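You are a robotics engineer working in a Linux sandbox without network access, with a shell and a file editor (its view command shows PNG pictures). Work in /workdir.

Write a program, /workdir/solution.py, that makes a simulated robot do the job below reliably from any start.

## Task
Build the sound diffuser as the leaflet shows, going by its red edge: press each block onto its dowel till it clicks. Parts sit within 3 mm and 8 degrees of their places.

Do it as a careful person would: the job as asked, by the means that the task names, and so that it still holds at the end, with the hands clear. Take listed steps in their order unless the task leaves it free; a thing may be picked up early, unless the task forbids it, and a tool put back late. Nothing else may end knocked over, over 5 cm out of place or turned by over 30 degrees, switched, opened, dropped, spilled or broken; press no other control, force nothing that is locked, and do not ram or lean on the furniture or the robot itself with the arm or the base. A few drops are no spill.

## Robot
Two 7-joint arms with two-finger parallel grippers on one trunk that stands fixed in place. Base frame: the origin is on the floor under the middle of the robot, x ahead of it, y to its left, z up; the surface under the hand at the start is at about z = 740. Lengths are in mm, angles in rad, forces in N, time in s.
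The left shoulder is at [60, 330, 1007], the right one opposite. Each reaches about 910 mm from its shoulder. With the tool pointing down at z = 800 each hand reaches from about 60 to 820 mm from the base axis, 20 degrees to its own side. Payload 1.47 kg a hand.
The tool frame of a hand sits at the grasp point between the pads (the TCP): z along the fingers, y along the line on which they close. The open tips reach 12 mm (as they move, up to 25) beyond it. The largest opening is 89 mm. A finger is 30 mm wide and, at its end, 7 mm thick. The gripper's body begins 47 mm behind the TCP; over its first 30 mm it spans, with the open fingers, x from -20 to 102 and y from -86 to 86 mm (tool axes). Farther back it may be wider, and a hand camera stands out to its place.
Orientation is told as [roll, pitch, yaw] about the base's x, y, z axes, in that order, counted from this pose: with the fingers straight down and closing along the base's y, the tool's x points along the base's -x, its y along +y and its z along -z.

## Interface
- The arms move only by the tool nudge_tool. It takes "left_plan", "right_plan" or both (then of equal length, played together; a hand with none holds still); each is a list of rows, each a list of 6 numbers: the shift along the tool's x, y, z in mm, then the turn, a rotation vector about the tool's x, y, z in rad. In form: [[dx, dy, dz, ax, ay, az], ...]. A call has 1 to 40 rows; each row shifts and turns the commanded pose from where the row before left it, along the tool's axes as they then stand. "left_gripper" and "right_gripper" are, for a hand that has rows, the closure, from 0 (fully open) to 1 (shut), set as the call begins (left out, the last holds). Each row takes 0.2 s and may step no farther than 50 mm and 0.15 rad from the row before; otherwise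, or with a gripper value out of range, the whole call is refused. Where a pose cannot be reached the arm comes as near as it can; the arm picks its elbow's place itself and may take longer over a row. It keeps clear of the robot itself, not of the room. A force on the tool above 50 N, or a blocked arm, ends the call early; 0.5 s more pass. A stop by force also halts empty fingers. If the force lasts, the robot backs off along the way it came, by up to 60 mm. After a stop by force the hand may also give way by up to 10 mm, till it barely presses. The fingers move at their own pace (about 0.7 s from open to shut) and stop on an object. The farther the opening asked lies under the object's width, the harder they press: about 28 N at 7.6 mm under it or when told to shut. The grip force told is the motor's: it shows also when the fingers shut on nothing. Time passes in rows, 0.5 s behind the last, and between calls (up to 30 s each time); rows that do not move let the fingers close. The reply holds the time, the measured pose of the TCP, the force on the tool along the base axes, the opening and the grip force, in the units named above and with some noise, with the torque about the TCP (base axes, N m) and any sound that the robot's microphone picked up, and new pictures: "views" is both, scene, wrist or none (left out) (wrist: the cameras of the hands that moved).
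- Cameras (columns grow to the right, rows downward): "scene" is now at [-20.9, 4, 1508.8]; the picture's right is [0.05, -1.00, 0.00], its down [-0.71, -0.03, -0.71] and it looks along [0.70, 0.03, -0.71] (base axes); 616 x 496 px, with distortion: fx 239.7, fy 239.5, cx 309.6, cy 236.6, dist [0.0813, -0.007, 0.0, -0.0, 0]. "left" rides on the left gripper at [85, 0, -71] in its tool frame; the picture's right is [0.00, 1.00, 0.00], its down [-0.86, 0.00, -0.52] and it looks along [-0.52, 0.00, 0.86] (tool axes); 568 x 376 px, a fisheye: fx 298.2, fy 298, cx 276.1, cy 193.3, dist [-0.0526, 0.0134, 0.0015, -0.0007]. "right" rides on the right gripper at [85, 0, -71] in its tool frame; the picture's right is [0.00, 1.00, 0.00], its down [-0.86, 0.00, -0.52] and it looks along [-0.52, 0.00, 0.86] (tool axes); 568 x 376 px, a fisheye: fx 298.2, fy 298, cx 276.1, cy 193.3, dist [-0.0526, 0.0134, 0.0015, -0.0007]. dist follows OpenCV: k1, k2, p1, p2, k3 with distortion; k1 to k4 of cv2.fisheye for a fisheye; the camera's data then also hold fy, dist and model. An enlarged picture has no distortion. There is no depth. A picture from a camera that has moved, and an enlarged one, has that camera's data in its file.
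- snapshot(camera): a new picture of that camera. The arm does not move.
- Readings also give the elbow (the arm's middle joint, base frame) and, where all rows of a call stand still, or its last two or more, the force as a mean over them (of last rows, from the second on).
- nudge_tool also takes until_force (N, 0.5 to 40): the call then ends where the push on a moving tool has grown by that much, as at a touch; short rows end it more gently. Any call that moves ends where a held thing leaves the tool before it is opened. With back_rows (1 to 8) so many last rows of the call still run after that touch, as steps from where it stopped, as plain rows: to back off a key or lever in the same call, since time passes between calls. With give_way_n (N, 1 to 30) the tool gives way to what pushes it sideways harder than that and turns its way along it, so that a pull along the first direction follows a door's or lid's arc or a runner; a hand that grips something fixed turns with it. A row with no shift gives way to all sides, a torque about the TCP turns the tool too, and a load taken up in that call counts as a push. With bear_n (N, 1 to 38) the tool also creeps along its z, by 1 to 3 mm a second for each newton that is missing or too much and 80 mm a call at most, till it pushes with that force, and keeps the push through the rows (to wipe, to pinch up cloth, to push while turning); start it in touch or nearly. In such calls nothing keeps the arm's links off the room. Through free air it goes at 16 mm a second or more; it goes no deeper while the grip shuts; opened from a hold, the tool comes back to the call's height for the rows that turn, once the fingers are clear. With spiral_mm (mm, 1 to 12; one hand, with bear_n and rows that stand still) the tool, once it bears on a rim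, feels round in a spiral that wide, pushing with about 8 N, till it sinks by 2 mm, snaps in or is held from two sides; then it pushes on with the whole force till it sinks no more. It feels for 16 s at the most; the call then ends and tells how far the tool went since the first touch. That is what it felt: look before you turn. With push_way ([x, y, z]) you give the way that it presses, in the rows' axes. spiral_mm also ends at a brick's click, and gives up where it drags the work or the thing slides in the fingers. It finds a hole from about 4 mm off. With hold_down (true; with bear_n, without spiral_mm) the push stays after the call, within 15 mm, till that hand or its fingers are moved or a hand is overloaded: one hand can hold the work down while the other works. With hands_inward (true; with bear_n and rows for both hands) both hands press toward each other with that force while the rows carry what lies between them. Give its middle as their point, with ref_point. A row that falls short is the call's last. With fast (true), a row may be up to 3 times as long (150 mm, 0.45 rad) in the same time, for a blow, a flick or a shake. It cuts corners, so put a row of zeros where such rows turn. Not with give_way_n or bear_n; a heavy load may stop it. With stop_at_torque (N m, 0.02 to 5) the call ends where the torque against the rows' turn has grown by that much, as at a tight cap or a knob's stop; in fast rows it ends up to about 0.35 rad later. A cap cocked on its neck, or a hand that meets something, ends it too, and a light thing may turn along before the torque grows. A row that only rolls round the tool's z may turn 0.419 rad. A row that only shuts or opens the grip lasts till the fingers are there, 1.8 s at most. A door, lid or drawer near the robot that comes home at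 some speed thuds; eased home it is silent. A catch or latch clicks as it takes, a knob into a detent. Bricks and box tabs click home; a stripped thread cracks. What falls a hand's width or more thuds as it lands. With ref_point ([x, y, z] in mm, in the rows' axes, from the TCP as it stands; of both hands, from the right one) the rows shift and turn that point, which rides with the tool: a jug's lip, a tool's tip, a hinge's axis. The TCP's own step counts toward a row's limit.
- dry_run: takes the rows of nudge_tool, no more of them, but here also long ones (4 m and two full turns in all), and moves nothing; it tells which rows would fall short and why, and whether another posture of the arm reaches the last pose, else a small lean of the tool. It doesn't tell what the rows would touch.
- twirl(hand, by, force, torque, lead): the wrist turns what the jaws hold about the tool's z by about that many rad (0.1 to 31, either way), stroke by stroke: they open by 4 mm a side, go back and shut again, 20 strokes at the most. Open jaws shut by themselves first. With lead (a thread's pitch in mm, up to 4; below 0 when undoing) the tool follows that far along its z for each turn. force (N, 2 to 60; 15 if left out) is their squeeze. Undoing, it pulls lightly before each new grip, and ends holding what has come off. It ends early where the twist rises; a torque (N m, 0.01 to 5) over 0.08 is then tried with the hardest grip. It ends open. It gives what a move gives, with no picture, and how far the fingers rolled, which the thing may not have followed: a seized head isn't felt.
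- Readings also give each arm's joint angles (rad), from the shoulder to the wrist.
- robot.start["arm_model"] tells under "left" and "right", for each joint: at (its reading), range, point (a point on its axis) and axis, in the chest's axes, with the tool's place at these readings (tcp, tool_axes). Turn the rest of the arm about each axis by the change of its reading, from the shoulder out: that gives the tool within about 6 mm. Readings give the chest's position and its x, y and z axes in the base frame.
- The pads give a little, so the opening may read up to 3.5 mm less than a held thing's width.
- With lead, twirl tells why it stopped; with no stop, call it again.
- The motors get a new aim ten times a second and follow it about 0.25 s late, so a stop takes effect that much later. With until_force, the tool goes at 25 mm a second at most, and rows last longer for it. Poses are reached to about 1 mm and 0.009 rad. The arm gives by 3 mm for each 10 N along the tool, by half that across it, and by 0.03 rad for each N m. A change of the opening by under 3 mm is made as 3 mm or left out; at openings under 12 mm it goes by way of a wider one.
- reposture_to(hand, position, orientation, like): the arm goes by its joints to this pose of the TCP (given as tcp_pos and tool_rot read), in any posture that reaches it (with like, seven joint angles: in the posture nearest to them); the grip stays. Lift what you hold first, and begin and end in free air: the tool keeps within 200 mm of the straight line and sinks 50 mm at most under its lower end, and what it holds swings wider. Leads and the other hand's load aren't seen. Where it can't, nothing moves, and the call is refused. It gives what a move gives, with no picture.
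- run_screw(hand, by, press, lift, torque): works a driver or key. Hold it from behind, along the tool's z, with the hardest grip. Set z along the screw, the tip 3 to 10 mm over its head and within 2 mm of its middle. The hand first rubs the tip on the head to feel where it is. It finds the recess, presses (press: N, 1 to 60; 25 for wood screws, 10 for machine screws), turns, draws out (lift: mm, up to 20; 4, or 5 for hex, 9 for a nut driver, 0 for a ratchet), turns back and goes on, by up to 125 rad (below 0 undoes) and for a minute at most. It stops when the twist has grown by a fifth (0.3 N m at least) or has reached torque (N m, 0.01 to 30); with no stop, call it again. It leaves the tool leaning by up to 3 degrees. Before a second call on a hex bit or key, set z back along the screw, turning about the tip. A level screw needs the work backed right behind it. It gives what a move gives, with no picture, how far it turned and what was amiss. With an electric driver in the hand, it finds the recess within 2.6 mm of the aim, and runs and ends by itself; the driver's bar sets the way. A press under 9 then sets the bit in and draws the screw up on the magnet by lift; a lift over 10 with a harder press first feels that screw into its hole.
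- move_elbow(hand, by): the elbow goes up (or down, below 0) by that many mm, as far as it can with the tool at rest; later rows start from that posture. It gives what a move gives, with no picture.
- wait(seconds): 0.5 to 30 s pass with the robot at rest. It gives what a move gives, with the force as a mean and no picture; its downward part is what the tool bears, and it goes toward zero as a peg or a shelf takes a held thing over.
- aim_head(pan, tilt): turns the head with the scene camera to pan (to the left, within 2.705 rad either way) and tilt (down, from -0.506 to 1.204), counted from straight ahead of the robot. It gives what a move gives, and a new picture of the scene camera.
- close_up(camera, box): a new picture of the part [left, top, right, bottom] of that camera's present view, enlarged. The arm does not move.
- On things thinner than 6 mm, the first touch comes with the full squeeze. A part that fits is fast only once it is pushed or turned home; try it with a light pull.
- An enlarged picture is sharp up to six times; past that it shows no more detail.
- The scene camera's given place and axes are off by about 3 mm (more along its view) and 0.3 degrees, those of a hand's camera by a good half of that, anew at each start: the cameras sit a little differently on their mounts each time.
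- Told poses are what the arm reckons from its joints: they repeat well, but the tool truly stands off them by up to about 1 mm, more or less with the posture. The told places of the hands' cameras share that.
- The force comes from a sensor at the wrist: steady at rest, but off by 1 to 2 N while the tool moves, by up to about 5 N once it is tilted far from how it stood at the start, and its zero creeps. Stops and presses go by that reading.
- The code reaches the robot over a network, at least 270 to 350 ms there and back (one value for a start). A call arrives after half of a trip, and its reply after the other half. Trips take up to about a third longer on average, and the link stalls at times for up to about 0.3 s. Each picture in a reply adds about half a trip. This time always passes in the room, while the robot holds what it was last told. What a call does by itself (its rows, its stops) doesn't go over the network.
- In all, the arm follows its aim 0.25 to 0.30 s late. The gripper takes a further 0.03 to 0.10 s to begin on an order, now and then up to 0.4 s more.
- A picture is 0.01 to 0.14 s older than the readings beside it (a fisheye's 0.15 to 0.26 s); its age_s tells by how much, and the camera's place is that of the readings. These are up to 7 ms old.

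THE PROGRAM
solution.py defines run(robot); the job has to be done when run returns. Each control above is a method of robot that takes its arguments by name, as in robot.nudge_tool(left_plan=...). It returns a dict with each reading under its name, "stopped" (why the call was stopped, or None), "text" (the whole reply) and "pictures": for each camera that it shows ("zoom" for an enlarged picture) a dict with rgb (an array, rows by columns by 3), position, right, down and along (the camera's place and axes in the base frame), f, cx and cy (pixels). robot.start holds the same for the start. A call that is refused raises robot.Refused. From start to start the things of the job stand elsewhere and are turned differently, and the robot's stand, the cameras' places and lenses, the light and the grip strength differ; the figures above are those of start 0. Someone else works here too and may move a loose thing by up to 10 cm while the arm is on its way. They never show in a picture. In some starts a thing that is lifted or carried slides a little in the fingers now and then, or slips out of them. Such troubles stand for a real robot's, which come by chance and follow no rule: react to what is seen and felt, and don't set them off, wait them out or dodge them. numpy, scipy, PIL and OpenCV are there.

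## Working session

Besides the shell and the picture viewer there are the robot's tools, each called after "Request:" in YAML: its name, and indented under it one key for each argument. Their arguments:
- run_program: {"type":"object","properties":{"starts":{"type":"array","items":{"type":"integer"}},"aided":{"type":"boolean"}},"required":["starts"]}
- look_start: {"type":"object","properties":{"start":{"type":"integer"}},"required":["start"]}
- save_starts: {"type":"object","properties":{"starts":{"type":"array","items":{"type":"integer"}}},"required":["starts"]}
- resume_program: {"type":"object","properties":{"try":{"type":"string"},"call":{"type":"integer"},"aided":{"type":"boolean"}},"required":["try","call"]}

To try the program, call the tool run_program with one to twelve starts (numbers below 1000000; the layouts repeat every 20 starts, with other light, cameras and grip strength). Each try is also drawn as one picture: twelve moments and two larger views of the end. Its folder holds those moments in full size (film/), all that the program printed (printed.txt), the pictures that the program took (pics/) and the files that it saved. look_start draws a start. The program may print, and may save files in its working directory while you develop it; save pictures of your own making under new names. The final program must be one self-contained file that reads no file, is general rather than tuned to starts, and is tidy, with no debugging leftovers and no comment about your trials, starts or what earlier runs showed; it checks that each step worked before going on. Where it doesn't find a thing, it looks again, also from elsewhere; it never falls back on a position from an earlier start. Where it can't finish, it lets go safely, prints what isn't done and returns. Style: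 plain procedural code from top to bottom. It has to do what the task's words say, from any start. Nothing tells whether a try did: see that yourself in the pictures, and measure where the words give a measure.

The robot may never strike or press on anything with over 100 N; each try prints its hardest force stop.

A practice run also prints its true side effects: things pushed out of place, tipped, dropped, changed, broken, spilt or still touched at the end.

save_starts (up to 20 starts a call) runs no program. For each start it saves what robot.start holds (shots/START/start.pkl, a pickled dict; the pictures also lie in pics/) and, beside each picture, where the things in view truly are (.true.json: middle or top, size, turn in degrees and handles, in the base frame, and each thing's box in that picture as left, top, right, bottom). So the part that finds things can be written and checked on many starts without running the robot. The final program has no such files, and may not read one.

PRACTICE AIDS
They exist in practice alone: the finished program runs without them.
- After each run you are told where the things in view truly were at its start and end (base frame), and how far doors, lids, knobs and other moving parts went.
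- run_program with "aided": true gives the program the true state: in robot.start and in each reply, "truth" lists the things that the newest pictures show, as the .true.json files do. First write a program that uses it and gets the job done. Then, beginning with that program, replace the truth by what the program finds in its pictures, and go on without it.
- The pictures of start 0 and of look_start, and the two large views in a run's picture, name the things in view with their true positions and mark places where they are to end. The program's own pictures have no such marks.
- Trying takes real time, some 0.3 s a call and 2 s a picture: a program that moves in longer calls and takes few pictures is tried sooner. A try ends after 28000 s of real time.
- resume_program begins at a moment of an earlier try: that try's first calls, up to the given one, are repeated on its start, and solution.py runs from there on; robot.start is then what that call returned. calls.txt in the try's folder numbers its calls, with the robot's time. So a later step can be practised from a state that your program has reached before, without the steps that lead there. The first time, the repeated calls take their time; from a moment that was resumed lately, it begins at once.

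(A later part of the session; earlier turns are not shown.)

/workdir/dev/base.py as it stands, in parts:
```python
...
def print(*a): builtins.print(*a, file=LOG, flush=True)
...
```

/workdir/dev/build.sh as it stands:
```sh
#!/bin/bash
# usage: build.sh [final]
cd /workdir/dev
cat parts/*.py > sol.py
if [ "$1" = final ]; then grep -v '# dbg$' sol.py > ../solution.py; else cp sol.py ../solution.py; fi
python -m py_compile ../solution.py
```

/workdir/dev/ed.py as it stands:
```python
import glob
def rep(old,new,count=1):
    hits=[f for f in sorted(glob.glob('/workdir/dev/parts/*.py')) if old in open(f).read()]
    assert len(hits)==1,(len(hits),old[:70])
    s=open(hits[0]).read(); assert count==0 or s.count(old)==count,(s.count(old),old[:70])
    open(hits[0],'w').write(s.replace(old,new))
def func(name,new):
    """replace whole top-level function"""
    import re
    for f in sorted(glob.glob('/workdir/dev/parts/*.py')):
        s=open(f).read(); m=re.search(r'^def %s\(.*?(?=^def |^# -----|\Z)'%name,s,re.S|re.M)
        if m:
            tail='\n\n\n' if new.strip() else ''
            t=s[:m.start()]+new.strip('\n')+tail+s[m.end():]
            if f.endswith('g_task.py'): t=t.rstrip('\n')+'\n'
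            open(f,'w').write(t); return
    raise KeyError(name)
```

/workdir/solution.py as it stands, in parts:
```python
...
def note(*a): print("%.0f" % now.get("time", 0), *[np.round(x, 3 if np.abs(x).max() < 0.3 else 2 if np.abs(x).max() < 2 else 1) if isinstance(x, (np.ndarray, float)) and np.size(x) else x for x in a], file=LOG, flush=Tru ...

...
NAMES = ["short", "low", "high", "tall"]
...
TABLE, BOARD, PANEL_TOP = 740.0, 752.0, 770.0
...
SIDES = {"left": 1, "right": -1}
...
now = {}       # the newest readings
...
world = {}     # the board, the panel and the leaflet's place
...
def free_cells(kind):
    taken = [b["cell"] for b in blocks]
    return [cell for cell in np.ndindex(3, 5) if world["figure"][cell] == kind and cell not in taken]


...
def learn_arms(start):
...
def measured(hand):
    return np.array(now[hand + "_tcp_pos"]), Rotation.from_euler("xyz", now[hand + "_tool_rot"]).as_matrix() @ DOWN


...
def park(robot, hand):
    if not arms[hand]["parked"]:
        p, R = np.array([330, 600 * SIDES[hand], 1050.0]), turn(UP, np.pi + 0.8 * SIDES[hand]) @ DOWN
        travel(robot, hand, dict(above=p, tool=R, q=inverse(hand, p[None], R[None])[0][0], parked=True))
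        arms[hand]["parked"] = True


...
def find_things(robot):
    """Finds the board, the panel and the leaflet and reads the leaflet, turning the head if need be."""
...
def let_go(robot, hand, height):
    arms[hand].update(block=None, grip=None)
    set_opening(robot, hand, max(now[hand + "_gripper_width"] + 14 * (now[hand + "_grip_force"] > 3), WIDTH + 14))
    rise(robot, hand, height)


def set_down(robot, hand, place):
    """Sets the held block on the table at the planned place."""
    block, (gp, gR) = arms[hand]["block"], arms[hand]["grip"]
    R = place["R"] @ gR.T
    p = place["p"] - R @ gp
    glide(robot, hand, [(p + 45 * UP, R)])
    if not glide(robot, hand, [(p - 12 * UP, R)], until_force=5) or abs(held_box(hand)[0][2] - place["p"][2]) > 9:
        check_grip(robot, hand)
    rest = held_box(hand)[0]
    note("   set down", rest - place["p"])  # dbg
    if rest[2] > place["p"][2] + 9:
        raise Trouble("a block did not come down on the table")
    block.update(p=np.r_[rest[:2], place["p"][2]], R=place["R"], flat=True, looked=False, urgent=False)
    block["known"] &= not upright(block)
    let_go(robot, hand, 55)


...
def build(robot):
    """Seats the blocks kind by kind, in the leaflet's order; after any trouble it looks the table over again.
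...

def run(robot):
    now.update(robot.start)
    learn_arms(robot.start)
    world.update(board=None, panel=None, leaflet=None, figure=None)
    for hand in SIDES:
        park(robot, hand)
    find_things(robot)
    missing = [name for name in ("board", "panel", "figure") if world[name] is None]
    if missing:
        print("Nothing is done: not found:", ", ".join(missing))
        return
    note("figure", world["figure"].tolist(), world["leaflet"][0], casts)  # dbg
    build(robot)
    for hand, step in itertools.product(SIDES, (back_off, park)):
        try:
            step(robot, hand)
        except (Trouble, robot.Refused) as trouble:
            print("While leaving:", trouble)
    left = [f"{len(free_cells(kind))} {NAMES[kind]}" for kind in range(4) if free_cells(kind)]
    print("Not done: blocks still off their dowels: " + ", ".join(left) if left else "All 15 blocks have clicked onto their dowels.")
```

Request:
run_program:
  starts: [84,85,87,74,75,77,73,76,69,70]

```text
start 84: the program ran to its end; ended at 1228 s after 706 calls; force stops 0; side effects: none; picture: runs/028_start84/film.png
truly, at the start (base frame, mm): diffuser backing panel middle [616.0, -50.0, 765.0], turned -90.0 degrees; tall diffuser block middle [759.0, 110.0, 804.0], turned -90.0 degrees; tall diffuser block middle [759.0, -210.0, 804.0], turned -90.0 degrees; tall diffuser block middle [772.0, 197.0, 771.0], turned -72.0 degrees; tall diffuser block middle [791.0, -275.0, 771.0], turned -98.0 degrees; high diffuser block middle [682.0, 127.0, 771.0], turned -171.0 degrees; high diffuser block middle [734.0, -132.0, 771.0], turned -91.0 degrees; high diffuser block middle [684.0, 182.0, 792.0], turned -90.0 degrees; high diffuser block middle [684.0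, -227.0, 771.0], turned -159.0 degrees; low diffuser block middle [742.0, -379.0, 771.0], turned 160.0 degrees; low diffuser block middle [677.0, 304.0, 771.0], turned 160.0 degrees; low diffuser block middle [572.0, 120.0, 771.0], turned 88.0 degrees; low diffuser block middle [609.0, -210.0, 779.0], turned -90.0 degrees; short diffuser block middle [563.0, 185.0, 767.0], turned 162.0 degrees; short diffuser block middle [603.0, -268.0, 767.0], turned 112.0 degrees; short diffuser block middle [533.0, 283.0, 767.0], turned -154.0 degrees
truly, at the end (base frame, mm): diffuser backing panel middle [618.0, -50.0, 765.0], turned -90.0 degrees; tall diffuser block middle [666.0, -11.0, 823.0], turned -90.0 degrees; tall diffuser block middle [666.0, -128.0, 823.0], turned -90.0 degrees; tall diffuser block middle [588.0, -89.0, 823.0], turned 90.0 degrees; tall diffuser block middle [627.0, -50.0, 823.0], turned -89.0 degrees; high diffuser block middle [588.0, 28.0, 810.0], turned 90.0 degrees; high diffuser block middle [627.0, -128.0, 810.0], turned 90.0 degrees; high diffuser block middle [666.0, 28.0, 810.0], turned -90.0 degrees; high diffuser block middle [666.0, -89.0, 810.0], turned 0.0 degrees; low diffuser block middle [627.0, 28.0, 798.0], turned 0.0 degrees; low diffuser block middle [588.0, -128.0, 798.0], turned 90.0 degrees; low diffuser block middle [588.0, -11.0, 798.0], turned 89.0 degrees; low diffuser block middle [666.0, -50.0, 798.0], turned -90.0 degrees; short diffuser block middle [627.0, -89.0, 785.0], turned 0.0 degrees; short diffuser block middle [588.0, -50.0, 785.0], turned 180.0 degrees; short diffuser block middle [627.0, -11.0, 785.0], turned -180.0 degrees
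Looking again: a block slipped out of the fingers
All 15 blocks have clicked onto their dowels.

start 85: the program ran to its end; ended at 2412 s after 1348 calls; force stops 0; side effects: none; picture: runs/028_start85/film.png
truly, at the start (base frame, mm): diffuser backing panel middle [618.0, 61.0, 765.0], turned -91.0 degrees; tall diffuser block middle [763.0, 219.0, 804.0], turned -91.0 degrees; tall diffuser block middle [738.0, -112.0, 771.0], turned -98.0 degrees; tall diffuser block middle [792.0, 318.0, 771.0], turned 76.0 degrees; tall diffuser block middle [777.0, -173.0, 771.0], turned -144.0 degrees; high diffuser block middle [688.0, 220.0, 792.0], turned -91.0 degrees; high diffuser block middle [683.0, -100.0, 792.0], turned -91.0 degrees; high diffuser block middle [680.0, 319.0, 771.0], turned 45.0 degrees; high diffuser block middle [682.0, -172.0, 792.0], turned -91.0 degrees; low diffuser block middle [630.0, -257.0, 771.0], turned -69.0 degrees; low diffuser block middle [699.0, 403.0, 771.0], turned 125.0 degrees; low diffuser block middle [613.0, 221.0, 779.0], turned -91.0 degrees; low diffuser block middle [608.0, -99.0, 779.0], turned -91.0 degrees; short diffuser block middle [565.0, 287.0, 767.0], turned 167.0 degrees; short diffuser block middle [585.0, -190.0, 767.0], turned -39.0 degrees; short diffuser block middle [589.0, 366.0, 767.0], turned -25.0 degrees
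truly, at the end (base frame, mm): diffuser backing panel middle [611.0, 61.0, 765.0], turned -89.0 degrees; tall diffuser block middle [659.0, -16.0, 823.0], turned -90.0 degrees; tall diffuser block middle [619.0, 61.0, 823.0], turned -89.0 degrees; tall diffuser block middle [581.0, 22.0, 823.0], turned -89.0 degrees; tall diffuser block middle [658.0, 101.0, 823.0], turned 91.0 degrees; high diffuser block middle [579.0, 139.0, 810.0], turned 0.0 degrees; high diffuser block middle [659.0, 23.0, 810.0], turned 1.0 degrees; high diffuser block middle [657.0, 140.0, 810.0], turned 91.0 degrees; high diffuser block middle [620.0, -17.0, 810.0], turned -88.0 degrees; low diffuser block middle [618.0, 139.0, 798.0], turned 0.0 degrees; low diffuser block middle [581.0, -17.0, 798.0], turned 91.0 degrees; low diffuser block middle [580.0, 100.0, 798.0], turned 1.0 degrees; low diffuser block middle [658.0, 62.0, 798.0], turned -89.0 degrees; short diffuser block middle [580.0, 61.0, 785.0], turned -89.0 degrees; short diffuser block middle [619.0, 100.0, 785.0], turned 1.0 degrees
Looking again: a block slipped out of the fingers
Looking again: the right hand was stopped: stopped in row 3 (right hand): the held thing left the tool; the commanded pose is now the measured one
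Looking again: a block slipped out of the fingers
Looking again: the left hand was stopped: stopped in row 3 (left hand): the held thing left the tool; the commanded pose is now the measured one
Looking again: a block slipped out of the fingers
Looking again: a block slipped out of the fingers
Looking again: a block slipped out of the fingers
Looking again: a tall block is not where it was
Looking again: the left hand was stopped: stopped in row 3 (left hand): the held thing left the tool; the commanded pose is now the measured one
Looking again: a block slipped out of the fingers
Looking again: a block slipped out of the fingers
All 15 blocks have clicked onto their dowels.

start 87: the program ran to its end; ended at 2791 s after 1573 calls; force stops 0; side effects: none; picture: runs/028_start87/film.png
truly, at the start (base frame, mm): diffuser backing panel middle [618.0, 8.0, 765.0], turned -90.0 degrees; tall diffuser block middle [803.0, 162.0, 771.0], turned -19.0 degrees; tall diffuser block middle [786.0, -124.0, 771.0], turned -96.0 degrees; tall diffuser block middle [793.0, 252.0, 771.0], turned -74.0 degrees; tall diffuser block middle [761.0, -224.0, 804.0], turned -90.0 degrees; high diffuser block middle [685.0, 168.0, 792.0], turned -90.0 degrees; high diffuser block middle [685.0, -152.0, 792.0], turned -90.0 degrees; high diffuser block middle [687.0, 220.0, 771.0], turned 172.0 degrees; high diffuser block middle [674.0, -236.0, 771.0], turned 11.0 degrees; low diffuser block middle [667.0, -361.0, 771.0], turned -68.0 degrees; low diffuser block middle [638.0, 367.0, 771.0], turned 42.0 degrees; low diffuser block middle [583.0, 158.0, 771.0], turned -150.0 degrees; low diffuser block middle [614.0, -202.0, 771.0], turned 134.0 degrees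; short diffuser block middle [606.0, 223.0, 767.0], turned -9.0 degrees; short diffuser block middle [603.0, -274.0, 767.0], turned -138.0 degrees; short diffuser block middle [572.0, 301.0, 767.0], turned -18.0 degrees
truly, at the end (base frame, mm): diffuser backing panel middle [615.0, 7.0, 765.0], turned -88.0 degrees; tall diffuser block middle [586.0, -33.0, 823.0], turned 91.0 degrees; tall diffuser block middle [665.0, -70.0, 823.0], turned 92.0 degrees; tall diffuser block middle [624.0, 7.0, 823.0], turned -89.0 degrees; tall diffuser block middle [661.0, 47.0, 823.0], turned -89.0 degrees; high diffuser block middle [626.0, -71.0, 810.0], turned -179.0 degrees; high diffuser block middle [664.0, -31.0, 810.0], turned -88.0 degrees; high diffuser block middle [660.0, 86.0, 810.0], turned 2.0 degrees; high diffuser block middle [582.0, 84.0, 810.0], turned 92.0 degrees; low diffuser block middle [621.0, 85.0, 798.0], turned 91.0 degrees; low diffuser block middle [663.0, 8.0, 798.0], turned 90.0 degrees; low diffuser block middle [587.0, -72.0, 798.0], turned -88.0 degrees; low diffuser block middle [583.0, 45.0, 798.0], turned -179.0 degrees; short diffuser block middle [622.0, 46.0, 785.0], turned 91.0 degrees; short diffuser block middle [625.0, -32.0, 785.0], turned -179.0 degrees; short diffuser block middle [585.0, 6.0, 785.0], turned 1.0 degrees
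Looking again: a block slipped out of the fingers
Looking again: a block slipped out of the fingers
Looking again: there is no place for the block as it sits in the fingers
Looking again: the right hand was stopped: stopped in row 3 (right hand): the held thing left the tool; the commanded pose is now the measured one
Looking again: a block slipped out of the fingers
Looking again: the left hand was stopped: stopped in row 3 (left hand): the held thing left the tool; the commanded pose is now the measured one
Looking again: a block slipped out of the fingers
Looking again: the right hand was stopped: stopped in row 3 (right hand): the held thing left the tool; the commanded pose is now the measured one
Looking again: a block slipped out of the fingers
Looking again: a block slipped out of the fingers
Looking again: a block slipped out of the fingers
All 15 blocks have clicked onto their dowels.

start 74: the program ran to its end; ended at 1628 s after 873 calls; force stops 0; side effects: none; picture: runs/028_start74/film.png
truly, at the start (base frame, mm): diffuser backing panel middle [586.0, -35.0, 765.0], turned -173.0 degrees; tall diffuser block middle [806.0, 62.0, 771.0], turned 18.0 degrees; tall diffuser block middle [785.0, -173.0, 771.0], turned -1.0 degrees; tall diffuser block middle [787.0, 219.0, 771.0], turned -75.0 degrees; tall diffuser block middle [753.0, -279.0, 804.0], turned -91.0 degrees; high diffuser block middle [731.0, 128.0, 771.0], turned 5.0 degrees; high diffuser block middle [702.0, -172.0, 771.0], turned 68.0 degrees; high diffuser block middle [688.0, 186.0, 792.0], turned -91.0 degrees; high diffuser block middle [678.0, -278.0, 792.0], turned -91.0 degrees; low diffuser block middle [652.0, -414.0, 771.0], turned -78.0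 degrees; low diffuser block middle [691.0, 309.0, 771.0], turned 18.0 degrees; low diffuser block middle [582.0, 131.0, 771.0], turned 164.0 degrees; low diffuser block middle [604.0, -204.0, 779.0], turned -91.0 degrees; short diffuser block middle [634.0, 200.0, 767.0], turned -106.0 degrees; short diffuser block middle [572.0, -292.0, 767.0], turned -33.0 degrees; short diffuser block middle [595.0, 301.0, 767.0], turned -34.0 degrees
truly, at the end (base frame, mm): diffuser backing panel middle [586.0, -39.0, 765.0], turned -174.0 degrees; tall diffuser block middle [544.0, -13.0, 823.0], turned 6.0 degrees; tall diffuser block middle [587.0, -47.0, 823.0], turned -84.0 degrees; tall diffuser block middle [513.0, -94.0, 823.0], turned 6.0 degrees; tall diffuser block middle [629.0, -82.0, 823.0], turned -84.0 degrees; high diffuser block middle [552.0, -90.0, 810.0], turned 6.0 degrees; high diffuser block middle [509.0, -55.0, 810.0], turned -84.0 degrees; high diffuser block middle [660.0, -1.0, 810.0], turned -85.0 degrees; high diffuser block middle [668.0, -79.0, 810.0], turned -84.0 degrees; low diffuser block middle [621.0, -5.0, 798.0], turned -174.0 degrees; low diffuser block middle [505.0, -16.0, 798.0], turned 96.0 degrees; low diffuser block middle [590.0, -86.0, 798.0], turned 6.0 degrees; low diffuser block middle [664.0, -40.0, 798.0], turned -85.0 degrees; short diffuser block middle [625.0, -44.0, 785.0], turned -84.0 degrees
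Looking again: a short block is not where it was
Looking again: a block slipped out of the fingers
Looking again: a block slipped out of the fingers
All 15 blocks have clicked onto their dowels.

start 75: the program ran to its end; ended at 1247 s after 684 calls; force stops 0; side effects: none; picture: runs/028_start75/film.png
truly, at the start (base frame, mm): diffuser backing panel middle [613.0, -67.0, 765.0], turned -92.0 degrees; tall diffuser block middle [759.0, 110.0, 804.0], turned -90.0 degrees; tall diffuser block middle [754.0, -153.0, 771.0], turned -148.0 degrees; tall diffuser block middle [797.0, 215.0, 771.0], turned -70.0 degrees; tall diffuser block middle [759.0, -282.0, 804.0], turned -90.0 degrees; high diffuser block middle [684.0, 110.0, 792.0], turned -90.0 degrees; high diffuser block middle [684.0, -210.0, 792.0], turned -90.0 degrees; high diffuser block middle [699.0, 186.0, 771.0], turned -144.0 degrees; high diffuser block middle [684.0, -282.0, 792.0], turned -90.0 degrees; low diffuser block middle [737.0, -371.0, 771.0], turned -31.0 degrees; low diffuser block middle [686.0, 294.0, 771.0], turned -136.0 degrees; low diffuser block middle [624.0, 116.0, 771.0], turned 178.0 degrees; low diffuser block middle [564.0, -226.0, 771.0], turned -96.0 degrees; short diffuser block middle [621.0, 174.0, 767.0], turned 111.0 degrees; short diffuser block middle [596.0, -291.0, 767.0], turned 50.0 degrees; short diffuser block middle [557.0, 272.0, 767.0], turned 10.0 degrees
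truly, at the end (base frame, mm): diffuser backing panel middle [614.0, -67.0, 765.0], turned -93.0 degrees; tall diffuser block middle [622.0, -67.0, 823.0], turned -93.0 degrees; tall diffuser block middle [658.0, -147.0, 823.0], turned -92.0 degrees; tall diffuser block middle [581.0, -104.0, 823.0], turned 88.0 degrees; tall diffuser block middle [663.0, -30.0, 823.0], turned -92.0 degrees; high diffuser block middle [665.0, 9.0, 810.0], turned -93.0 degrees; high diffuser block middle [619.0, -145.0, 810.0], turned -91.0 degrees; high diffuser block middle [659.0, -108.0, 810.0], turned 88.0 degrees; high diffuser block middle [587.0, 13.0, 810.0], turned -92.0 degrees; low diffuser block middle [585.0, -26.0, 798.0], turned -2.0 degrees; low diffuser block middle [626.0, 11.0, 798.0], turned 88.0 degrees; low diffuser block middle [661.0, -69.0, 798.0], turned -93.0 degrees; low diffuser block middle [580.0, -143.0, 798.0], turned -93.0 degrees; short diffuser block middle [583.0, -65.0, 785.0], turned 177.0 degrees; short diffuser block middle [620.0, -106.0, 785.0], turned 87.0 degrees; short diffuser block middle [624.0, -28.0, 785.0], turned -2.0 degrees
Looking again: a low block is not where it was
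All 15 blocks have clicked onto their dowels.

start 77: the program ran to its end; ended at 1951 s after 1119 calls; force stops 0; side effects: none; picture: runs/028_start77/film.png
truly, at the start (base frame, mm): diffuser backing panel middle [616.0, -50.0, 765.0], turned -90.0 degrees; tall diffuser block middle [802.0, 80.0, 771.0], turned 10.0 degrees; tall diffuser block middle [759.0, -174.0, 771.0], turned 150.0 degrees; tall diffuser block middle [759.0, 182.0, 804.0], turned -90.0 degrees; tall diffuser block middle [799.0, -294.0, 771.0], turned -33.0 degrees; high diffuser block middle [684.0, 110.0, 792.0], turned -90.0 degrees; high diffuser block middle [742.0, -111.0, 771.0], turned -25.0 degrees; high diffuser block middle [698.0, 191.0, 771.0], turned -134.0 degrees; high diffuser block middle [684.0, -282.0, 792.0], turned -90.0 degrees; low diffuser block middle [635.0, -349.0, 771.0], turned 128.0 degrees; low diffuser block middle [724.0, 319.0, 771.0], turned 96.0 degrees; low diffuser block middle [612.0, 120.0, 771.0], turned 114.0 degrees; low diffuser block middle [609.0, -210.0, 779.0], turned -90.0 degrees; short diffuser block middle [609.0, 182.0, 767.0], turned -90.0 degrees; short diffuser block middle [609.0, -282.0, 767.0], turned -90.0 degrees; short diffuser block middle [586.0, 272.0, 767.0], turned 135.0 degrees
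truly, at the end (base frame, mm): diffuser backing panel middle [615.0, -50.0, 765.0], turned -90.0 degrees; tall diffuser block middle [663.0, -128.0, 823.0], turned 91.0 degrees; tall diffuser block middle [623.0, -50.0, 823.0], turned -89.0 degrees; tall diffuser block middle [662.0, -11.0, 823.0], turned -90.0 degrees; tall diffuser block middle [584.0, -89.0, 823.0], turned -90.0 degrees; high diffuser block middle [662.0, -89.0, 810.0], turned -89.0 degrees; high diffuser block middle [662.0, 28.0, 810.0], turned 90.0 degrees; high diffuser block middle [624.0, -128.0, 810.0], turned -89.0 degrees; high diffuser block middle [584.0, 28.0, 810.0], turned -90.0 degrees; low diffuser block middle [585.0, -128.0, 798.0], turned 0.0 degrees; low diffuser block middle [623.0, 28.0, 798.0], turned 89.0 degrees; low diffuser block middle [584.0, -11.0, 798.0], turned 0.0 degrees; low diffuser block middle [662.0, -50.0, 798.0], turned 91.0 degrees; short diffuser block middle [623.0, -89.0, 785.0], turned 90.0 degrees; short diffuser block middle [584.0, -50.0, 785.0], turned 0.0 degrees; short diffuser block middle [623.0, -11.0, 785.0], turned -90.0 degrees
Looking again: a block slipped out of the fingers
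Looking again: a block slipped out of the fingers
Looking again: a block slipped out of the fingers
Looking again: a block slipped out of the fingers
All 15 blocks have clicked onto their dowels.

start 73: the program ran to its end; ended at 2152 s after 1146 calls; force stops 0; side effects: none; picture: runs/028_start73/film.png
truly, at the start (base frame, mm): diffuser backing panel middle [609.0, -44.0, 765.0], turned -89.0 degrees; tall diffuser block middle [802.0, 122.0, 771.0], turned -1.0 degrees; tall diffuser block middle [789.0, -90.0, 771.0], turned 80.0 degrees; tall diffuser block middle [803.0, 192.0, 771.0], turned 18.0 degrees; tall diffuser block middle [756.0, -273.0, 804.0], turned -89.0 degrees; high diffuser block middle [673.0, 117.0, 792.0], turned -89.0 degrees; high diffuser block middle [727.0, -116.0, 771.0], turned 52.0 degrees; high diffuser block middle [725.0, 217.0, 771.0], turned -180.0 degrees; high diffuser block middle [681.0, -275.0, 792.0], turned -89.0 degrees; low diffuser block middle [683.0, -347.0, 779.0], turned -89.0 degrees; low diffuser block middle [728.0, 290.0, 771.0], turned 19.0 degrees; low diffuser block middle [610.0, 130.0, 771.0], turned 120.0 degrees; low diffuser block middle [563.0, -216.0, 771.0], turned -54.0 degrees; short diffuser block middle [596.0, 188.0, 767.0], turned -89.0 degrees; short diffuser block middle [606.0, -276.0, 767.0], turned -89.0 degrees; short diffuser block middle [557.0, 309.0, 767.0], turned 74.0 degrees
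truly, at the end (base frame, mm): diffuser backing panel middle [609.0, -44.0, 765.0], turned -88.0 degrees; tall diffuser block middle [659.0, -121.0, 823.0], turned 1.0 degrees; tall diffuser block middle [580.0, -84.0, 823.0], turned -89.0 degrees; tall diffuser block middle [618.0, -44.0, 823.0], turned 91.0 degrees; tall diffuser block middle [655.0, -4.0, 823.0], turned -88.0 degrees; high diffuser block middle [576.0, 33.0, 810.0], turned -87.0 degrees; high diffuser block middle [658.0, -82.0, 810.0], turned -88.0 degrees; high diffuser block middle [620.0, -122.0, 810.0], turned 2.0 degrees; high diffuser block middle [654.0, 35.0, 810.0], turned -88.0 degrees; low diffuser block middle [581.0, -123.0, 798.0], turned -89.0 degrees; low diffuser block middle [577.0, -6.0, 798.0], turned 91.0 degrees; low diffuser block middle [615.0, 34.0, 798.0], turned 1.0 degrees; short diffuser block middle [579.0, -45.0, 785.0], turned 91.0 degrees; short diffuser block middle [616.0, -5.0, 785.0], turned 91.0 degrees
Looking again: a block slipped out of the fingers
Looking again: a block slipped out of the fingers
Looking again: the right hand was stopped: stopped in row 1 (right hand): the held thing left the tool; the commanded pose is now the measured one
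Looking again: a block slipped out of the fingers
Looking again: a block slipped out of the fingers
Looking again: a block slipped out of the fingers
All 15 blocks have clicked onto their dowels.

start 76: the program ran to its end; ended at 2135 s after 1151 calls; force stops 0; side effects: none; picture: runs/028_start76/film.png
truly, at the start (base frame, mm): diffuser backing panel middle [604.0, 81.0, 765.0], turned -93.0 degrees; tall diffuser block middle [800.0, 215.0, 771.0], turned -6.0 degrees; tall diffuser block middle [771.0, -34.0, 771.0], turned 96.0 degrees; tall diffuser block middle [769.0, 327.0, 771.0], turned 155.0 degrees; tall diffuser block middle [744.0, -114.0, 771.0], turned -76.0 degrees; high diffuser block middle [679.0, 238.0, 792.0], turned -93.0 degrees; high diffuser block middle [664.0, -82.0, 792.0], turned -93.0 degrees; high diffuser block middle [667.0, 307.0, 771.0], turned -1.0 degrees; high diffuser block middle [674.0, -157.0, 771.0], turned -154.0 degrees; low diffuser block middle [639.0, -271.0, 771.0], turned -46.0 degrees; low diffuser block middle [655.0, 383.0, 771.0], turned 140.0 degrees; low diffuser block middle [589.0, 230.0, 771.0], turned -164.0 degrees; low diffuser block middle [593.0, -67.0, 771.0], turned -145.0 degrees; short diffuser block middle [607.0, 313.0, 767.0], turned -93.0 degrees; short diffuser block middle [578.0, -211.0, 767.0], turned -120.0 degrees; short diffuser block middle [593.0, 376.0, 767.0], turned 86.0 degrees
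truly, at the end (base frame, mm): diffuser backing panel middle [604.0, 78.0, 765.0], turned -93.0 degrees; tall diffuser block middle [653.0, 114.0, 823.0], turned 87.0 degrees; tall diffuser block middle [612.0, 77.0, 823.0], turned 179.0 degrees; tall diffuser block middle [647.0, -3.0, 823.0], turned 86.0 degrees; tall diffuser block middle [571.0, 41.0, 823.0], turned 177.0 degrees; high diffuser block middle [577.0, 157.0, 810.0], turned 87.0 degrees; high diffuser block middle [649.0, 36.0, 810.0], turned -93.0 degrees; high diffuser block middle [655.0, 153.0, 810.0], turned 87.0 degrees; high diffuser block middle [608.0, -1.0, 810.0], turned -3.0 degrees; low diffuser block middle [575.0, 118.0, 798.0], turned -93.0 degrees; low diffuser block middle [569.0, 2.0, 798.0], turned 87.0 degrees; low diffuser block middle [651.0, 75.0, 798.0], turned 87.0 degrees; low diffuser block middle [616.0, 155.0, 798.0], turned 87.0 degrees; short diffuser block middle [614.0, 116.0, 785.0], turned -93.0 degrees; short diffuser block middle [610.0, 38.0, 785.0], turned -93.0 degrees; short diffuser block middle [573.0, 79.0, 785.0], turned 88.0 degrees
Looking again: a block slipped out of the fingers
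Looking again: a block slipped out of the fingers
Looking again: the left hand was stopped: stopped in row 3 (left hand): the held thing left the tool; the commanded pose is now the measured one
Looking again: a high block is not where it was
Looking again: a block slipped out of the fingers
Looking again: a block slipped out of the fingers
All 15 blocks have clicked onto their dowels.

start 69: the program ran to its end; ended at 1653 s after 902 calls; force stops 0; side effects: none; picture: runs/028_start69/film.png
truly, at the start (base frame, mm): diffuser backing panel middle [647.0, -88.0, 765.0], turned -91.0 degrees; tall diffuser block middle [824.0, 116.0, 771.0], turned -43.0 degrees; tall diffuser block middle [777.0, -223.0, 771.0], turned 55.0 degrees; tall diffuser block middle [823.0, 184.0, 771.0], turned 82.0 degrees; tall diffuser block middle [786.0, -323.0, 804.0], turned -91.0 degrees; high diffuser block middle [724.0, 85.0, 771.0], turned -18.0 degrees; high diffuser block middle [712.0, -249.0, 792.0], turned -91.0 degrees; high diffuser block middle [718.0, 143.0, 792.0], turned -91.0 degrees; high diffuser block middle [711.0, -321.0, 792.0], turned -91.0 degrees; low diffuser block middle [759.0, -388.0, 771.0], turned -125.0 degrees; low diffuser block middle [732.0, 268.0, 771.0], turned 163.0 degrees; low diffuser block middle [626.0, 83.0, 771.0], turned -6.0 degrees; low diffuser block middle [637.0, -248.0, 779.0], turned -91.0 degrees; short diffuser block middle [650.0, 156.0, 767.0], turned -42.0 degrees; short diffuser block middle [636.0, -320.0, 767.0], turned -91.0 degrees; short diffuser block middle [587.0, 255.0, 767.0], turned -114.0 degrees
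truly, at the end (base frame, mm): diffuser backing panel middle [643.0, -86.0, 765.0], turned -90.0 degrees; tall diffuser block middle [613.0, -125.0, 823.0], turned 0.0 degrees; tall diffuser block middle [652.0, -86.0, 823.0], turned 0.0 degrees; tall diffuser block middle [691.0, -164.0, 823.0], turned 0.0 degrees; tall diffuser block middle [691.0, -47.0, 823.0], turned -90.0 degrees; high diffuser block middle [652.0, -164.0, 810.0], turned 0.0 degrees; high diffuser block middle [691.0, -8.0, 810.0], turned -90.0 degrees; high diffuser block middle [613.0, -8.0, 810.0], turned -90.0 degrees; high diffuser block middle [691.0, -125.0, 810.0], turned -90.0 degrees; low diffuser block middle [613.0, -47.0, 798.0], turned -90.0 degrees; low diffuser block middle [652.0, -8.0, 798.0], turned 89.0 degrees; low diffuser block middle [613.0, -164.0, 798.0], turned 180.0 degrees; low diffuser block middle [691.0, -86.0, 798.0], turned -90.0 degrees; short diffuser block middle [652.0, -47.0, 785.0], turned 0.0 degrees; short diffuser block middle [613.0, -86.0, 785.0], turned -89.0 degrees
Looking again: a short block is not where it was
Looking again: a block slipped out of the fingers
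Looking again: a block slipped out of the fingers
Looking again: a block slipped out of the fingers
Looking again: the left hand was stopped: stopped in row 3 (left hand): the held thing left the tool; the commanded pose is now the measured one
All 15 blocks have clicked onto their dowels.

start 70: the program ran to its end; ended at 2330 s after 1288 calls; force stops 0; side effects: none; picture: runs/028_start70/film.png
truly, at the start (base frame, mm): diffuser backing panel middle [595.0, -36.0, 765.0], turned -89.0 degrees; tall diffuser block middle [801.0, 45.0, 771.0], turned -2.0 degrees; tall diffuser block middle [722.0, -140.0, 771.0], turned -108.0 degrees; tall diffuser block middle [756.0, 228.0, 771.0], turned -20.0 degrees; tall diffuser block middle [770.0, -242.0, 771.0], turned -84.0 degrees; high diffuser block middle [661.0, 125.0, 792.0], turned -89.0 degrees; high diffuser block middle [664.0, -185.0, 771.0], turned 93.0 degrees; high diffuser block middle [660.0, 197.0, 792.0], turned -89.0 degrees; high diffuser block middle [648.0, -280.0, 771.0], turned 57.0 degrees; low diffuser block middle [696.0, -372.0, 771.0], turned 145.0 degrees; low diffuser block middle [699.0, 276.0, 771.0], turned -178.0 degrees; low diffuser block middle [560.0, 127.0, 771.0], turned 36.0 degrees; low diffuser block middle [560.0, -190.0, 771.0], turned 64.0 degrees; short diffuser block middle [585.0, 196.0, 767.0], turned -89.0 degrees; short diffuser block middle [571.0, -270.0, 767.0], turned 83.0 degrees; short diffuser block middle [597.0, 278.0, 767.0], turned -126.0 degrees
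truly, at the end (base frame, mm): diffuser backing panel middle [598.0, -36.0, 765.0], turned -89.0 degrees; tall diffuser block middle [567.0, -75.0, 823.0], turned 91.0 degrees; tall diffuser block middle [646.0, -113.0, 823.0], turned -90.0 degrees; tall diffuser block middle [606.0, -36.0, 823.0], turned 91.0 degrees; tall diffuser block middle [645.0, 4.0, 823.0], turned 91.0 degrees; high diffuser block middle [644.0, 43.0, 810.0], turned 1.0 degrees; high diffuser block middle [566.0, 42.0, 810.0], turned 1.0 degrees; high diffuser block middle [645.0, -74.0, 810.0], turned -90.0 degrees; high diffuser block middle [607.0, -114.0, 810.0], turned -90.0 degrees; low diffuser block middle [645.0, -35.0, 798.0], turned -89.0 degrees; low diffuser block middle [568.0, -114.0, 798.0], turned -89.0 degrees; low diffuser block middle [605.0, 42.0, 798.0], turned 1.0 degrees; low diffuser block middle [567.0, 3.0, 798.0], turned -89.0 degrees; short diffuser block middle [567.0, -36.0, 785.0], turned -89.0 degrees; short diffuser block middle [606.0, -75.0, 785.0], turned 0.0 degrees; short diffuser block middle [606.0, 3.0, 785.0], turned -89.0 degrees
Looking again: a block slipped out of the fingers
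Looking again: the right hand was stopped: stopped in row 3 (right hand): the held thing left the tool; the commanded pose is now the measured one
Looking again: a low block is not where it was
Looking again: a block slipped out of the fingers
Looking again: a block slipped out of the fingers
Looking again: a block slipped out of the fingers
Looking again: a block slipped out of the fingers
All 15 blocks have clicked onto their dowels.
```

```bash
cd /workdir/dev; ./build.sh; for d in ../runs/028_start*; do echo "$(basename $d) end $(tail -1 $d/log.txt | cut -d' ' -f1) drops $(grep -c DROP $d/log.txt) troubles $(grep -c TROUBLE $d/log.txt) notsq $(grep -c 'NOT SQUARE' $d/log.txt) nodowel $(grep -c 'NO DOWEL' $d/log.txt) | $(tail -1 $d/printed.txt | cut -c1-70)"; done
```

```text
028_start69 end 1649 drops 2 troubles 5 notsq 0 nodowel 1 | All 15 blocks have clicked onto their dowels.
028_start70 end 2326 drops 1 troubles 7 notsq 0 nodowel 0 | All 15 blocks have clicked onto their dowels.
028_start73 end 2148 drops 3 troubles 6 notsq 0 nodowel 0 | All 15 blocks have clicked onto their dowels.
028_start74 end 1623 drops 1 troubles 3 notsq 0 nodowel 0 | All 15 blocks have clicked onto their dowels.
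028_start75 end 1241 drops 0 troubles 1 notsq 0 nodowel 0 | All 15 blocks have clicked onto their dowels.
028_start76 end 2132 drops 2 troubles 6 notsq 0 nodowel 0 | All 15 blocks have clicked onto their dowels.
028_start77 end 1946 drops 4 troubles 4 notsq 0 nodowel 0 | All 15 blocks have clicked onto their dowels.
028_start84 end 1223 drops 1 troubles 1 notsq 0 nodowel 0 | All 15 blocks have clicked onto their dowels.
028_start85 end 2407 drops 3 troubles 11 notsq 0 nodowel 0 | All 15 blocks have clicked onto their dowels.
028_start87 end 2787 drops 5 troubles 11 notsq 0 nodowel 0 | All 15 blocks have clicked onto their dowels.
```

```bash
cd /workdir/dev; grep -v travel ../runs/028_start87/log.txt | grep -B6 -A6 "no place" | cut -c1-150; echo; grep -v travel ../runs/028_start69/log.txt | grep -B4 -A4 "NO DOWEL" | cut -c1-150; echo; grep -hE "NO CLICK|RAN OUT|refused|posture differs|NOT ON" ../runs/028_*/log.txt | cut -c1-110 | head; grep -h MOVE ../runs/028_*/log.txt | grep -E "span (30|55|80)|skew -?0.[36]|lean -?12" | wc -l;  grep -h travel ../runs/028_*/log.txt | grep -oE "room [-a-z0-9.]+" | awk '$2<6' | sort | uniq -c
```

```text
415    hole 0 up 0.94717747 0.72876906
415 MOVE 0 [478  53 755] [-0.  0. -1.] known lay  left 3.3 tilt 40 lean 0 skew 0.0 span 38 room 5.0 open 56 None cpu 1.0
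422    refresh [ 2.3 -1.  -0.2] 0.9 0.65 0.014
422    refresh [ 2.3 -1.  -0.2] 0.9 0.65 0.014
422    refresh [ 2.3 -1.  -0.2] 0.9 0.65 0.014
429    grip ODD [ 1.4 -0.3 -5. ] [-0.032] 0.75 38.1
429 TROUBLE there is no place for the block as it sits in the fingers
462 survey [617.4   8.3 770. ] 0.71 cpu 7 15 2:687,220,771 3:786,-124,771 2:674,-236,771 1:583,159,770 1:666,-362,771 2:685,169,791 3:794,253,770 2:68
521 survey [617.5   8.  770. ] 0.62 cpu 5 15 2:687,220,771 3:786,-124,771 3:803,163,771 3:793,252,771 1:583,158,771 2:674,-236,770 1:666,-361,770 1:63
521 MOVE 0 [479  51 755] [ 0. -0.  1.]  dowel  left 1.56 tilt 0 lean 0 skew 0.0 span 38 room 9.0 open 56 (0, 2) cpu 4.2
540    refresh [-0.1   1.31 -0.64] 0.88 0.74 0.006
540    refresh [1.5 1.4 2.7] 0.86 0.72 0.031
540    refresh [ 5.9 -1.3  3.1] 0.56 0.67 0.035

1474 MOVE 3 [446  -1 792] [0. 0. 1.]  dowel  left 1.36 tilt 10 lean 0 skew 0.0 span 38 room 9.0 open 56 (0, 3) cpu 0.5
1481    refresh [ 0.94 -0.57 -2.  ] 1.0 0.78 0.055
1481    hole 3 up -0.0002567559 -0.00087776803
1488    grip [-0.63 -0.38  0.97] [-0.] 0.97 38.0
1488    NO DOWEL PLAN
1490    grip [-0.45 -0.11  0.55] [0.003] 0.96 38.0
1495    set down [-0.56  0.25 -1.56]
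1498 MOVE 3 [385   0 792] [0. 0. 1.]  dowel  left 1.37 tilt 10 lean 0 skew 0.0 span 38 room 9.0 open 56 (0, 3) cpu 0.5
1501    refresh [ 0.2 -1.1 -2.2] 1.0 0.76 0.095

976    NOT ON 78.3
1411    refused [ 0.2 -0.1  0.2  2.5  2.5 -0.5  1.4] [ 0.2 -0.   0.2  2.4  2.3 -0.1  0.6]
1220    NOT ON 4.9
438    refused [ 0.3 -0.1  0.1  3.   0.5 -0.4 -0.2] [ 0.3 -0.   0.   2.7  0.6  0.  -0.9]
1272    NOT ON 5.4
2760    NOT ON 4.9
15
      1 room -1.64
      1 room -1.9
      1 room -2.8
      1 room -3.8
      1 room -8.3
      1 room 3.3
      1 room 4.7
```

```bash
cd /workdir/dev; for f in ../runs/028_*/log.txt; do grep -B2 -A2 -E "travel.*room -" $f | sed "s|^|$(echo $f | cut -c13-19) |" | cut -c1-140; done | head -40; grep -v travel ../runs/028_start87/log.txt | awk '$1>=540 && $1<=660' | grep -E "MOVE|hole|set down|TROUBLE" | cut -c1-130
```

```text
start73 1854    set down [-0.25  0.37 -0.05]
start73 1857 MOVE 3 [404   0 792] [0. 0. 1.]  dowel  left 0.51 tilt 0 lean 0 skew 0.0 span 38 room 9.0 open 56 (1, 2) cpu 0.2
start73 1857    travel left [403.9   0.4 909.1] stops 2 room -2.8 peak 947
start73 1867    refresh [-1.22  1.46 -1.08] 1.0 0.78 0.082
start73 1867    hole 3 up -0.00044722884 -0.0011223293
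start75 1114    set down [-0.39  0.   -1.23]
start75 1117 MOVE 3 [416   0 792] [0. 0. 1.]  dowel  right 0.55 tilt 0 lean 0 skew 0.0 span 38 room 9.0 open 56 (2, 4) cpu 0.6
start75 1117    travel right [415.6   0.  909.1] stops 2 room -8.3 peak 937
start75 1126    refresh [-1.2 -4.2 -5.1] 1.0 0.77 0.052
start75 1126    hole 3 up 0.04811639 0.05004446
start76 1929    set down [-0.14 -0.08 -1.94]
start76 1932 MOVE 3 [401   0 792] [0. 0. 1.]  dowel  right 1.17 tilt 0 lean 0 skew 0.0 span 38 room 9.0 open 56 (0, 3) cpu 0.5
start76 1932    travel right [401.3  -0.1 909.1] stops 2 room -1.9 peak 963
start76 1941    refresh [ 0.6 -0.8 -3. ] 1.0 0.79 0.062
start76 1941    hole 3 up -5.531928e-05 -0.0011634573
start84 1051    set down [ 0.  -0.3 -3. ]
start84 1054 MOVE 3 [414   0 792] [0. 0. 1.]  dowel  right 0.46 tilt 0 lean 0 skew 0.0 span 38 room 9.0 open 56 (1, 2) cpu 0.2
start84 1054    travel right [413.6  -0.3 909.1] stops 2 room -1.64 peak 1129
start84 1063    refresh [-2.8 -0.7 -1.9] 1.0 0.79 0.045
start84 1063    hole 3 up 0.04104276 0.039386343
start85 1701    set down [0.268 0.086 0.175]
start85 1704 MOVE 3 [415   0 792] [0. 0. 1.]  dowel  right 0.63 tilt 0 lean 0 skew 0.0 span 38 room 9.0 open 56 (1, 2) cpu 0.3
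start85 1704    travel right [414.6   0.1 909.1] stops 2 room -3.8 peak 944
start85 1714    refresh [-1.6 -6.  -2.3] 1.0 0.78 0.055
start85 1714    hole 3 up 0.041719653 0.0650977
540    hole 0 up 0.9214073 0.73444057
540 MOVE 0 [480  53 755] [-0.  0. -1.] known lay  left 3.4 tilt 40 lean 0 skew 0.0 span 38 room 5.0 open 56 None cpu 1.1
570    set down [ 0.62 -0.56 -0.58]
573 MOVE 0 [417  -1 759] [1. 0. 0.] known stand  left 2.9 tilt 50 lean 0 skew 0.0 span 38 room 5.5 open 56 None cpu 0.7
607    set down [0.15 0.12 1.32]
610 MOVE 0 [416   0 755] [0. 0. 1.]  dowel  left 1.02 tilt 0 lean 0 skew 0.0 span 38 room 9.0 open 56 (0, 2) cpu 0.2
615    hole 0 up 0.0009663275 0.011827767
644 MOVE 1 [638 369 771] [-1.   0.2 -0. ]  lay  left 0.236 tilt 0 lean 0 skew 0.0 span 38 room 9.0 open 56 None cpu 1.0
658    hole 1 side 1.0608585 0.87450963
658 MOVE 1 [641 365 771] [ 1.  -0.2  0. ] known stand  left 2.4 tilt 20 lean 0 skew 0.0 span 38 room 6.8 open 56 None cpu 1.1
```

```bash
cd /workdir/dev; cat > e1.py <<'E'
from ed import *
rep('''    let_go(robot, hand, 55)
''','''    let_go(robot, hand, max(55, 2 * place["p"][2] - TABLE + 38 - measured(hand)[0][2]))
''')
func('run','''
def run(robot):
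    now.update(robot.start)
    learn_arms(robot.start)
    world.update(board=None, panel=None, leaflet=None, figure=None)
    for _ in range(3):
        try:
            for hand in SIDES:
                park(robot, hand)
            find_things(robot)
            break
        except (Trouble, robot.Refused) as trouble:
            print("Looking again:", trouble)
    missing = [name for name in ("board", "panel", "figure") if world[name] is None]
    if missing:
        print("Nothing is done: not found:", ", ".join(missing))
        return
    note("figure", world["figure"].tolist(), world["leaflet"][0], casts)  # dbg
    build(robot)
    for hand, step in itertools.product(SIDES, (back_off, park)):
        try:
            step(robot, hand)
        except (Trouble, robot.Refused) as trouble:
            print("While leaving:", trouble)
    left = [f"{len(free_cells(kind))} {NAMES[kind]}" for kind in range(4) if free_cells(kind)]
    if left:
        print("Not done: blocks still off their dowels:", ", ".join(left))
    else:
        print("All 15 blocks have clicked onto their dowels.")
''')
E
python e1.py; ./build.sh final; cat > lint.py <<'E'
import ast,builtins,re
src=open('/workdir/solution.py').read(); t=ast.parse(src)
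loads=[n.id for n in ast.walk(t) if isinstance(n,ast.Name) and isinstance(n.ctx,ast.Load)]
top=set()
for n in t.body:
    if isinstance(n,(ast.FunctionDef,ast.ClassDef)): top.add(n.name)
    elif isinstance(n,(ast.Import,ast.ImportFrom)): top|={a.asname or a.name for a in n.names}
    else: top|={x.id for x in ast.walk(n) if isinstance(x,ast.Name) and isinstance(x.ctx,ast.Store)}
print('unused top',[n for n in top if n not in loads])
for f in t.body:
    if isinstance(f,ast.FunctionDef):
        st={x.id for x in ast.walk(f) if isinstance(x,ast.Name) and isinstance(x.ctx,ast.Store)}|{a.arg for a in ast.walk(f) if isinstance(a,ast.arg)}|{x.name for x in ast.walk(f) if isinstance(x,(ast.FunctionDef,ast.ExceptHandler)) and x is not f and x.name}
        ld={x.id for x in ast.walk(f) if isinstance(x,ast.Name) and isinstance(x.ctx,ast.Load)}
        if st-ld-{'_'}: print(f.name,'unused',st-ld-{'_'})
        if ld-st-top-set(dir(builtins)): print(f.name,'UNDEFINED',ld-st-top-set(dir(builtins)))
        if st&top: print(f.name,'shadows',st&top)
L=src.split('\n'); print(len(L),'lines; over 130:',[i+1 for i,l in enumerate(L) if len(l)>130])
print(re.findall(r'dbg|note\(|pickle|open\(|SABOT|imwrite',src))
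E
python lint.py
```

```text
unused top ['run']
fit shadows {'misses'}
station shadows {'rise'}
1479 lines; over 130: [182, 356, 381, 457, 470, 548, 592, 704, 729, 892, 934, 941, 1035, 1041, 1156, 1191, 1386]
[]
```

```bash
cd /workdir/dev; awk 'length>126 {print NR": "$0}' ../solution.py; sed -n '/^def next_move/,/^def advance/p' ../solution.py
```

```text
182:         [unseen, (green > 0.14) & (warm < -0.05) | (green > 0.27), (warm > 0.14) & (warm < 1.05) & (bright < -1.2) | (warm < 1.1) & (bright < -1.7),
241:         return np.concatenate([(project(pic, q + m[:, :3] @ Q.T) * m[:, 3:5]).sum(1) - m[:, 5] for pic, m in zip(pics, marks)])
351:         votes = (((seen == kind).sum(0) - 1.5 * against + shaded) / views)[levels < BOARD + height - 2].mean(0).astype(np.float32)
354:             a, b = np.abs(u * np.cos(yaw) + v * np.sin(yaw)) - length / 2, np.abs(v * np.cos(yaw) - u * np.sin(yaw)) - WIDTH / 2
356:             scores.append(cv2.filter2D(votes, -1, body / body.sum()) - 0.3 * cv2.filter2D(np.maximum(votes, 0), -1, ring / ring.sum()))
381:     likely = ((seen == kind).sum(0) > 1) & (places[..., 2] < TABLE + 330 - np.linalg.norm(places - world["panel"][0], axis=-1).clip(0, 240))
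457:     return [b for b, gap in zip(tried, gaps([*map(box_of, tried)], [*map(box_of, these)]).min(1)) if gap > -6] if these and tried else tried
470:         rest = [b for b in tried if b["flat"] != doubtful["flat"] or np.linalg.norm(b["p"] - doubtful["p"]) > (5 if b["flat"] else 50)]
481:     """The known blocks and all further ones that the pictures show. Once the work has begun, a poor fit may be a fallen block.
502:         for squash, skew, taper in itertools.product(np.arange(0.6, 1.2, 0.03), np.arange(-0.4, 0.41, 0.04), (0, 0.015, 0.03)):
548:     strokes = [((np.abs(u * np.sin(a) - v * np.cos(a)) < 0.3) & (radius < 5.1)).astype(np.uint8) for a in np.arange(8) * np.pi / 8]
549:     filled, erased = ([cv2.morphologyEx(light, way, stroke) for stroke in strokes] for way in (cv2.MORPH_CLOSE, cv2.MORPH_OPEN))
592:     strain = 3 * np.maximum(0.95 - q[:, 3], 0) + 2 * np.maximum(0.4 - slack, 0) + 0.1 * np.abs(q[:, 4:]).sum(1) + 0.5 * (q[:, 5] < 0.5)
640:     return min(gaps([these[i] for i in np.flatnonzero(near.any(1))], [those[i] for i in np.flatnonzero(near.any(0))]).min(), 40.0)
675:         spots = [end * np.sign(np.cos(tilt))] if abs(np.cos(tilt)) > 0.7 else np.linspace(4 - end, end - 4, 1 + 2 * min(kind, 2))
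704:                 found += [(p + UP * LENGTHS[kind] / 2, Q, max(720 - far, 0) / 60, cell) for Q in R @ turn(UP, np.arange(4) * np.pi / 2)]
729:     cost = np.array(cost) + np.where(np.abs(R[:, 2, 1]) < 0.2, np.arccos(np.clip(-R[:, 2, 2], -1, 1)) ** 2 * (6 if cells[0] else 1), np.inf)
733:         found = station(hand, p[i], R[i], q, span_of(block["kind"], grip) + 12, box, others, 1.0 if arms[hand]["grip"] else 3.0)
752:         fitting &= (np.linalg.norm(p - q, axis=1) > 15) | (np.abs(R[:, :, 1] @ Q[:, 1]) < 0.99) | (R[:, :, 2] @ Q[:, 2] < 0.95)
892:             reply = command(robot.reposture_to, hand=hand, position=place.tolist(), orientation=angles.tolist(), like=posture.tolist())
934:     return [[(place, R[0], posture)] for place, posture, cost in zip(places, postures, strain) if cost < np.inf and place[0] > 400]
941:         for via, last in itertools.product([[]] + (drawn_in(hand, here - first * np.eye(7)[1]) if grip else []), (0, 0.06, 0.12, 0.25, 0.45)):
942:             stops = raised(hand, here, first) + via + raised(hand, goal["q"], last) + [(goal["above"], goal["tool"], goal["q"])]
1035:                 world["figure"] = read_figure(enlarged(robot, hand, pic, project(pic, p + R @ [-40, -120, -60]) + [[-130], [130]]))
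1041:     return PANEL_PARTS + [(np.array([(column - 2) * PITCH, MIDDLE_ROW + (row - 1) * PITCH, LENGTHS[kind] / 2]), half_of(kind), kind)
1156:         q, Q, share = fit([pic["plain"]], block_parts(arm["block"]["kind"]), *start, seated, [4, 2, 4, 0.004, 0.1, 0.004], (5, 3, 1.5, 0.8), R)
1191:     if np.linalg.norm(turn_vector(R.T @ move["tool"])) > 0.5 or hand_room(p, R, move["opening"], obstacles()) < move["least"] - 1.5:
1308:     """Takes the held block to a goal of the first of these aims that its grip allows. Only a square grip will do for a dowel."""
1311:         place = (aim != "dowel" or arm["square"]) and plan_place(hand, arm["block"], arm["grip"], goals(arm["block"], aim, aside))
1386:     move = best_move([b for b in wanted if b["urgent"]]) or best_move(urgent, aside=True) or best_move(neighbours(urgent), aside=True)
def next_move(kind):
    """The next move toward seating the blocks of this kind.

    Blocks that lie over the dowels or that the work would wall in are fetched first,
    and an awkward grasp waits till its neighbours are cleared away."""
    loose = [b for b in blocks if not b["cell"]]
    for block in loose:
        if "urgent" not in block:
            block["urgent"] = over_dowels(block) or walled_in(block)
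    wanted, urgent = [b for b in loose if b["kind"] == kind], [b for b in loose if b["urgent"]]
    if not wanted:
        raise Trouble(f"a {NAMES[kind]} block is not to be found")
    move = best_move([b for b in wanted if b["urgent"]]) or best_move(urgent, aside=True) or best_move(neighbours(urgent), aside=True)
    move = move or last_resort([b for b in urgent if over_dowels(b)]) or best_move(wanted)
    if not move or move["cost"] > 6.5 and not move["block"]["urgent"]:
        clearing = best_move(neighbours([move["block"]] if move else wanted), aside=True)
        if clearing and (not move or clearing["cost"] < 4.5):
            move = clearing
    move = move or last_resort(wanted) or last_resort(neighbours(wanted))
    if not move:
        raise Trouble(f"no hand gets at a {NAMES[kind]} block")
    return move


def advance(robot, kind):
```

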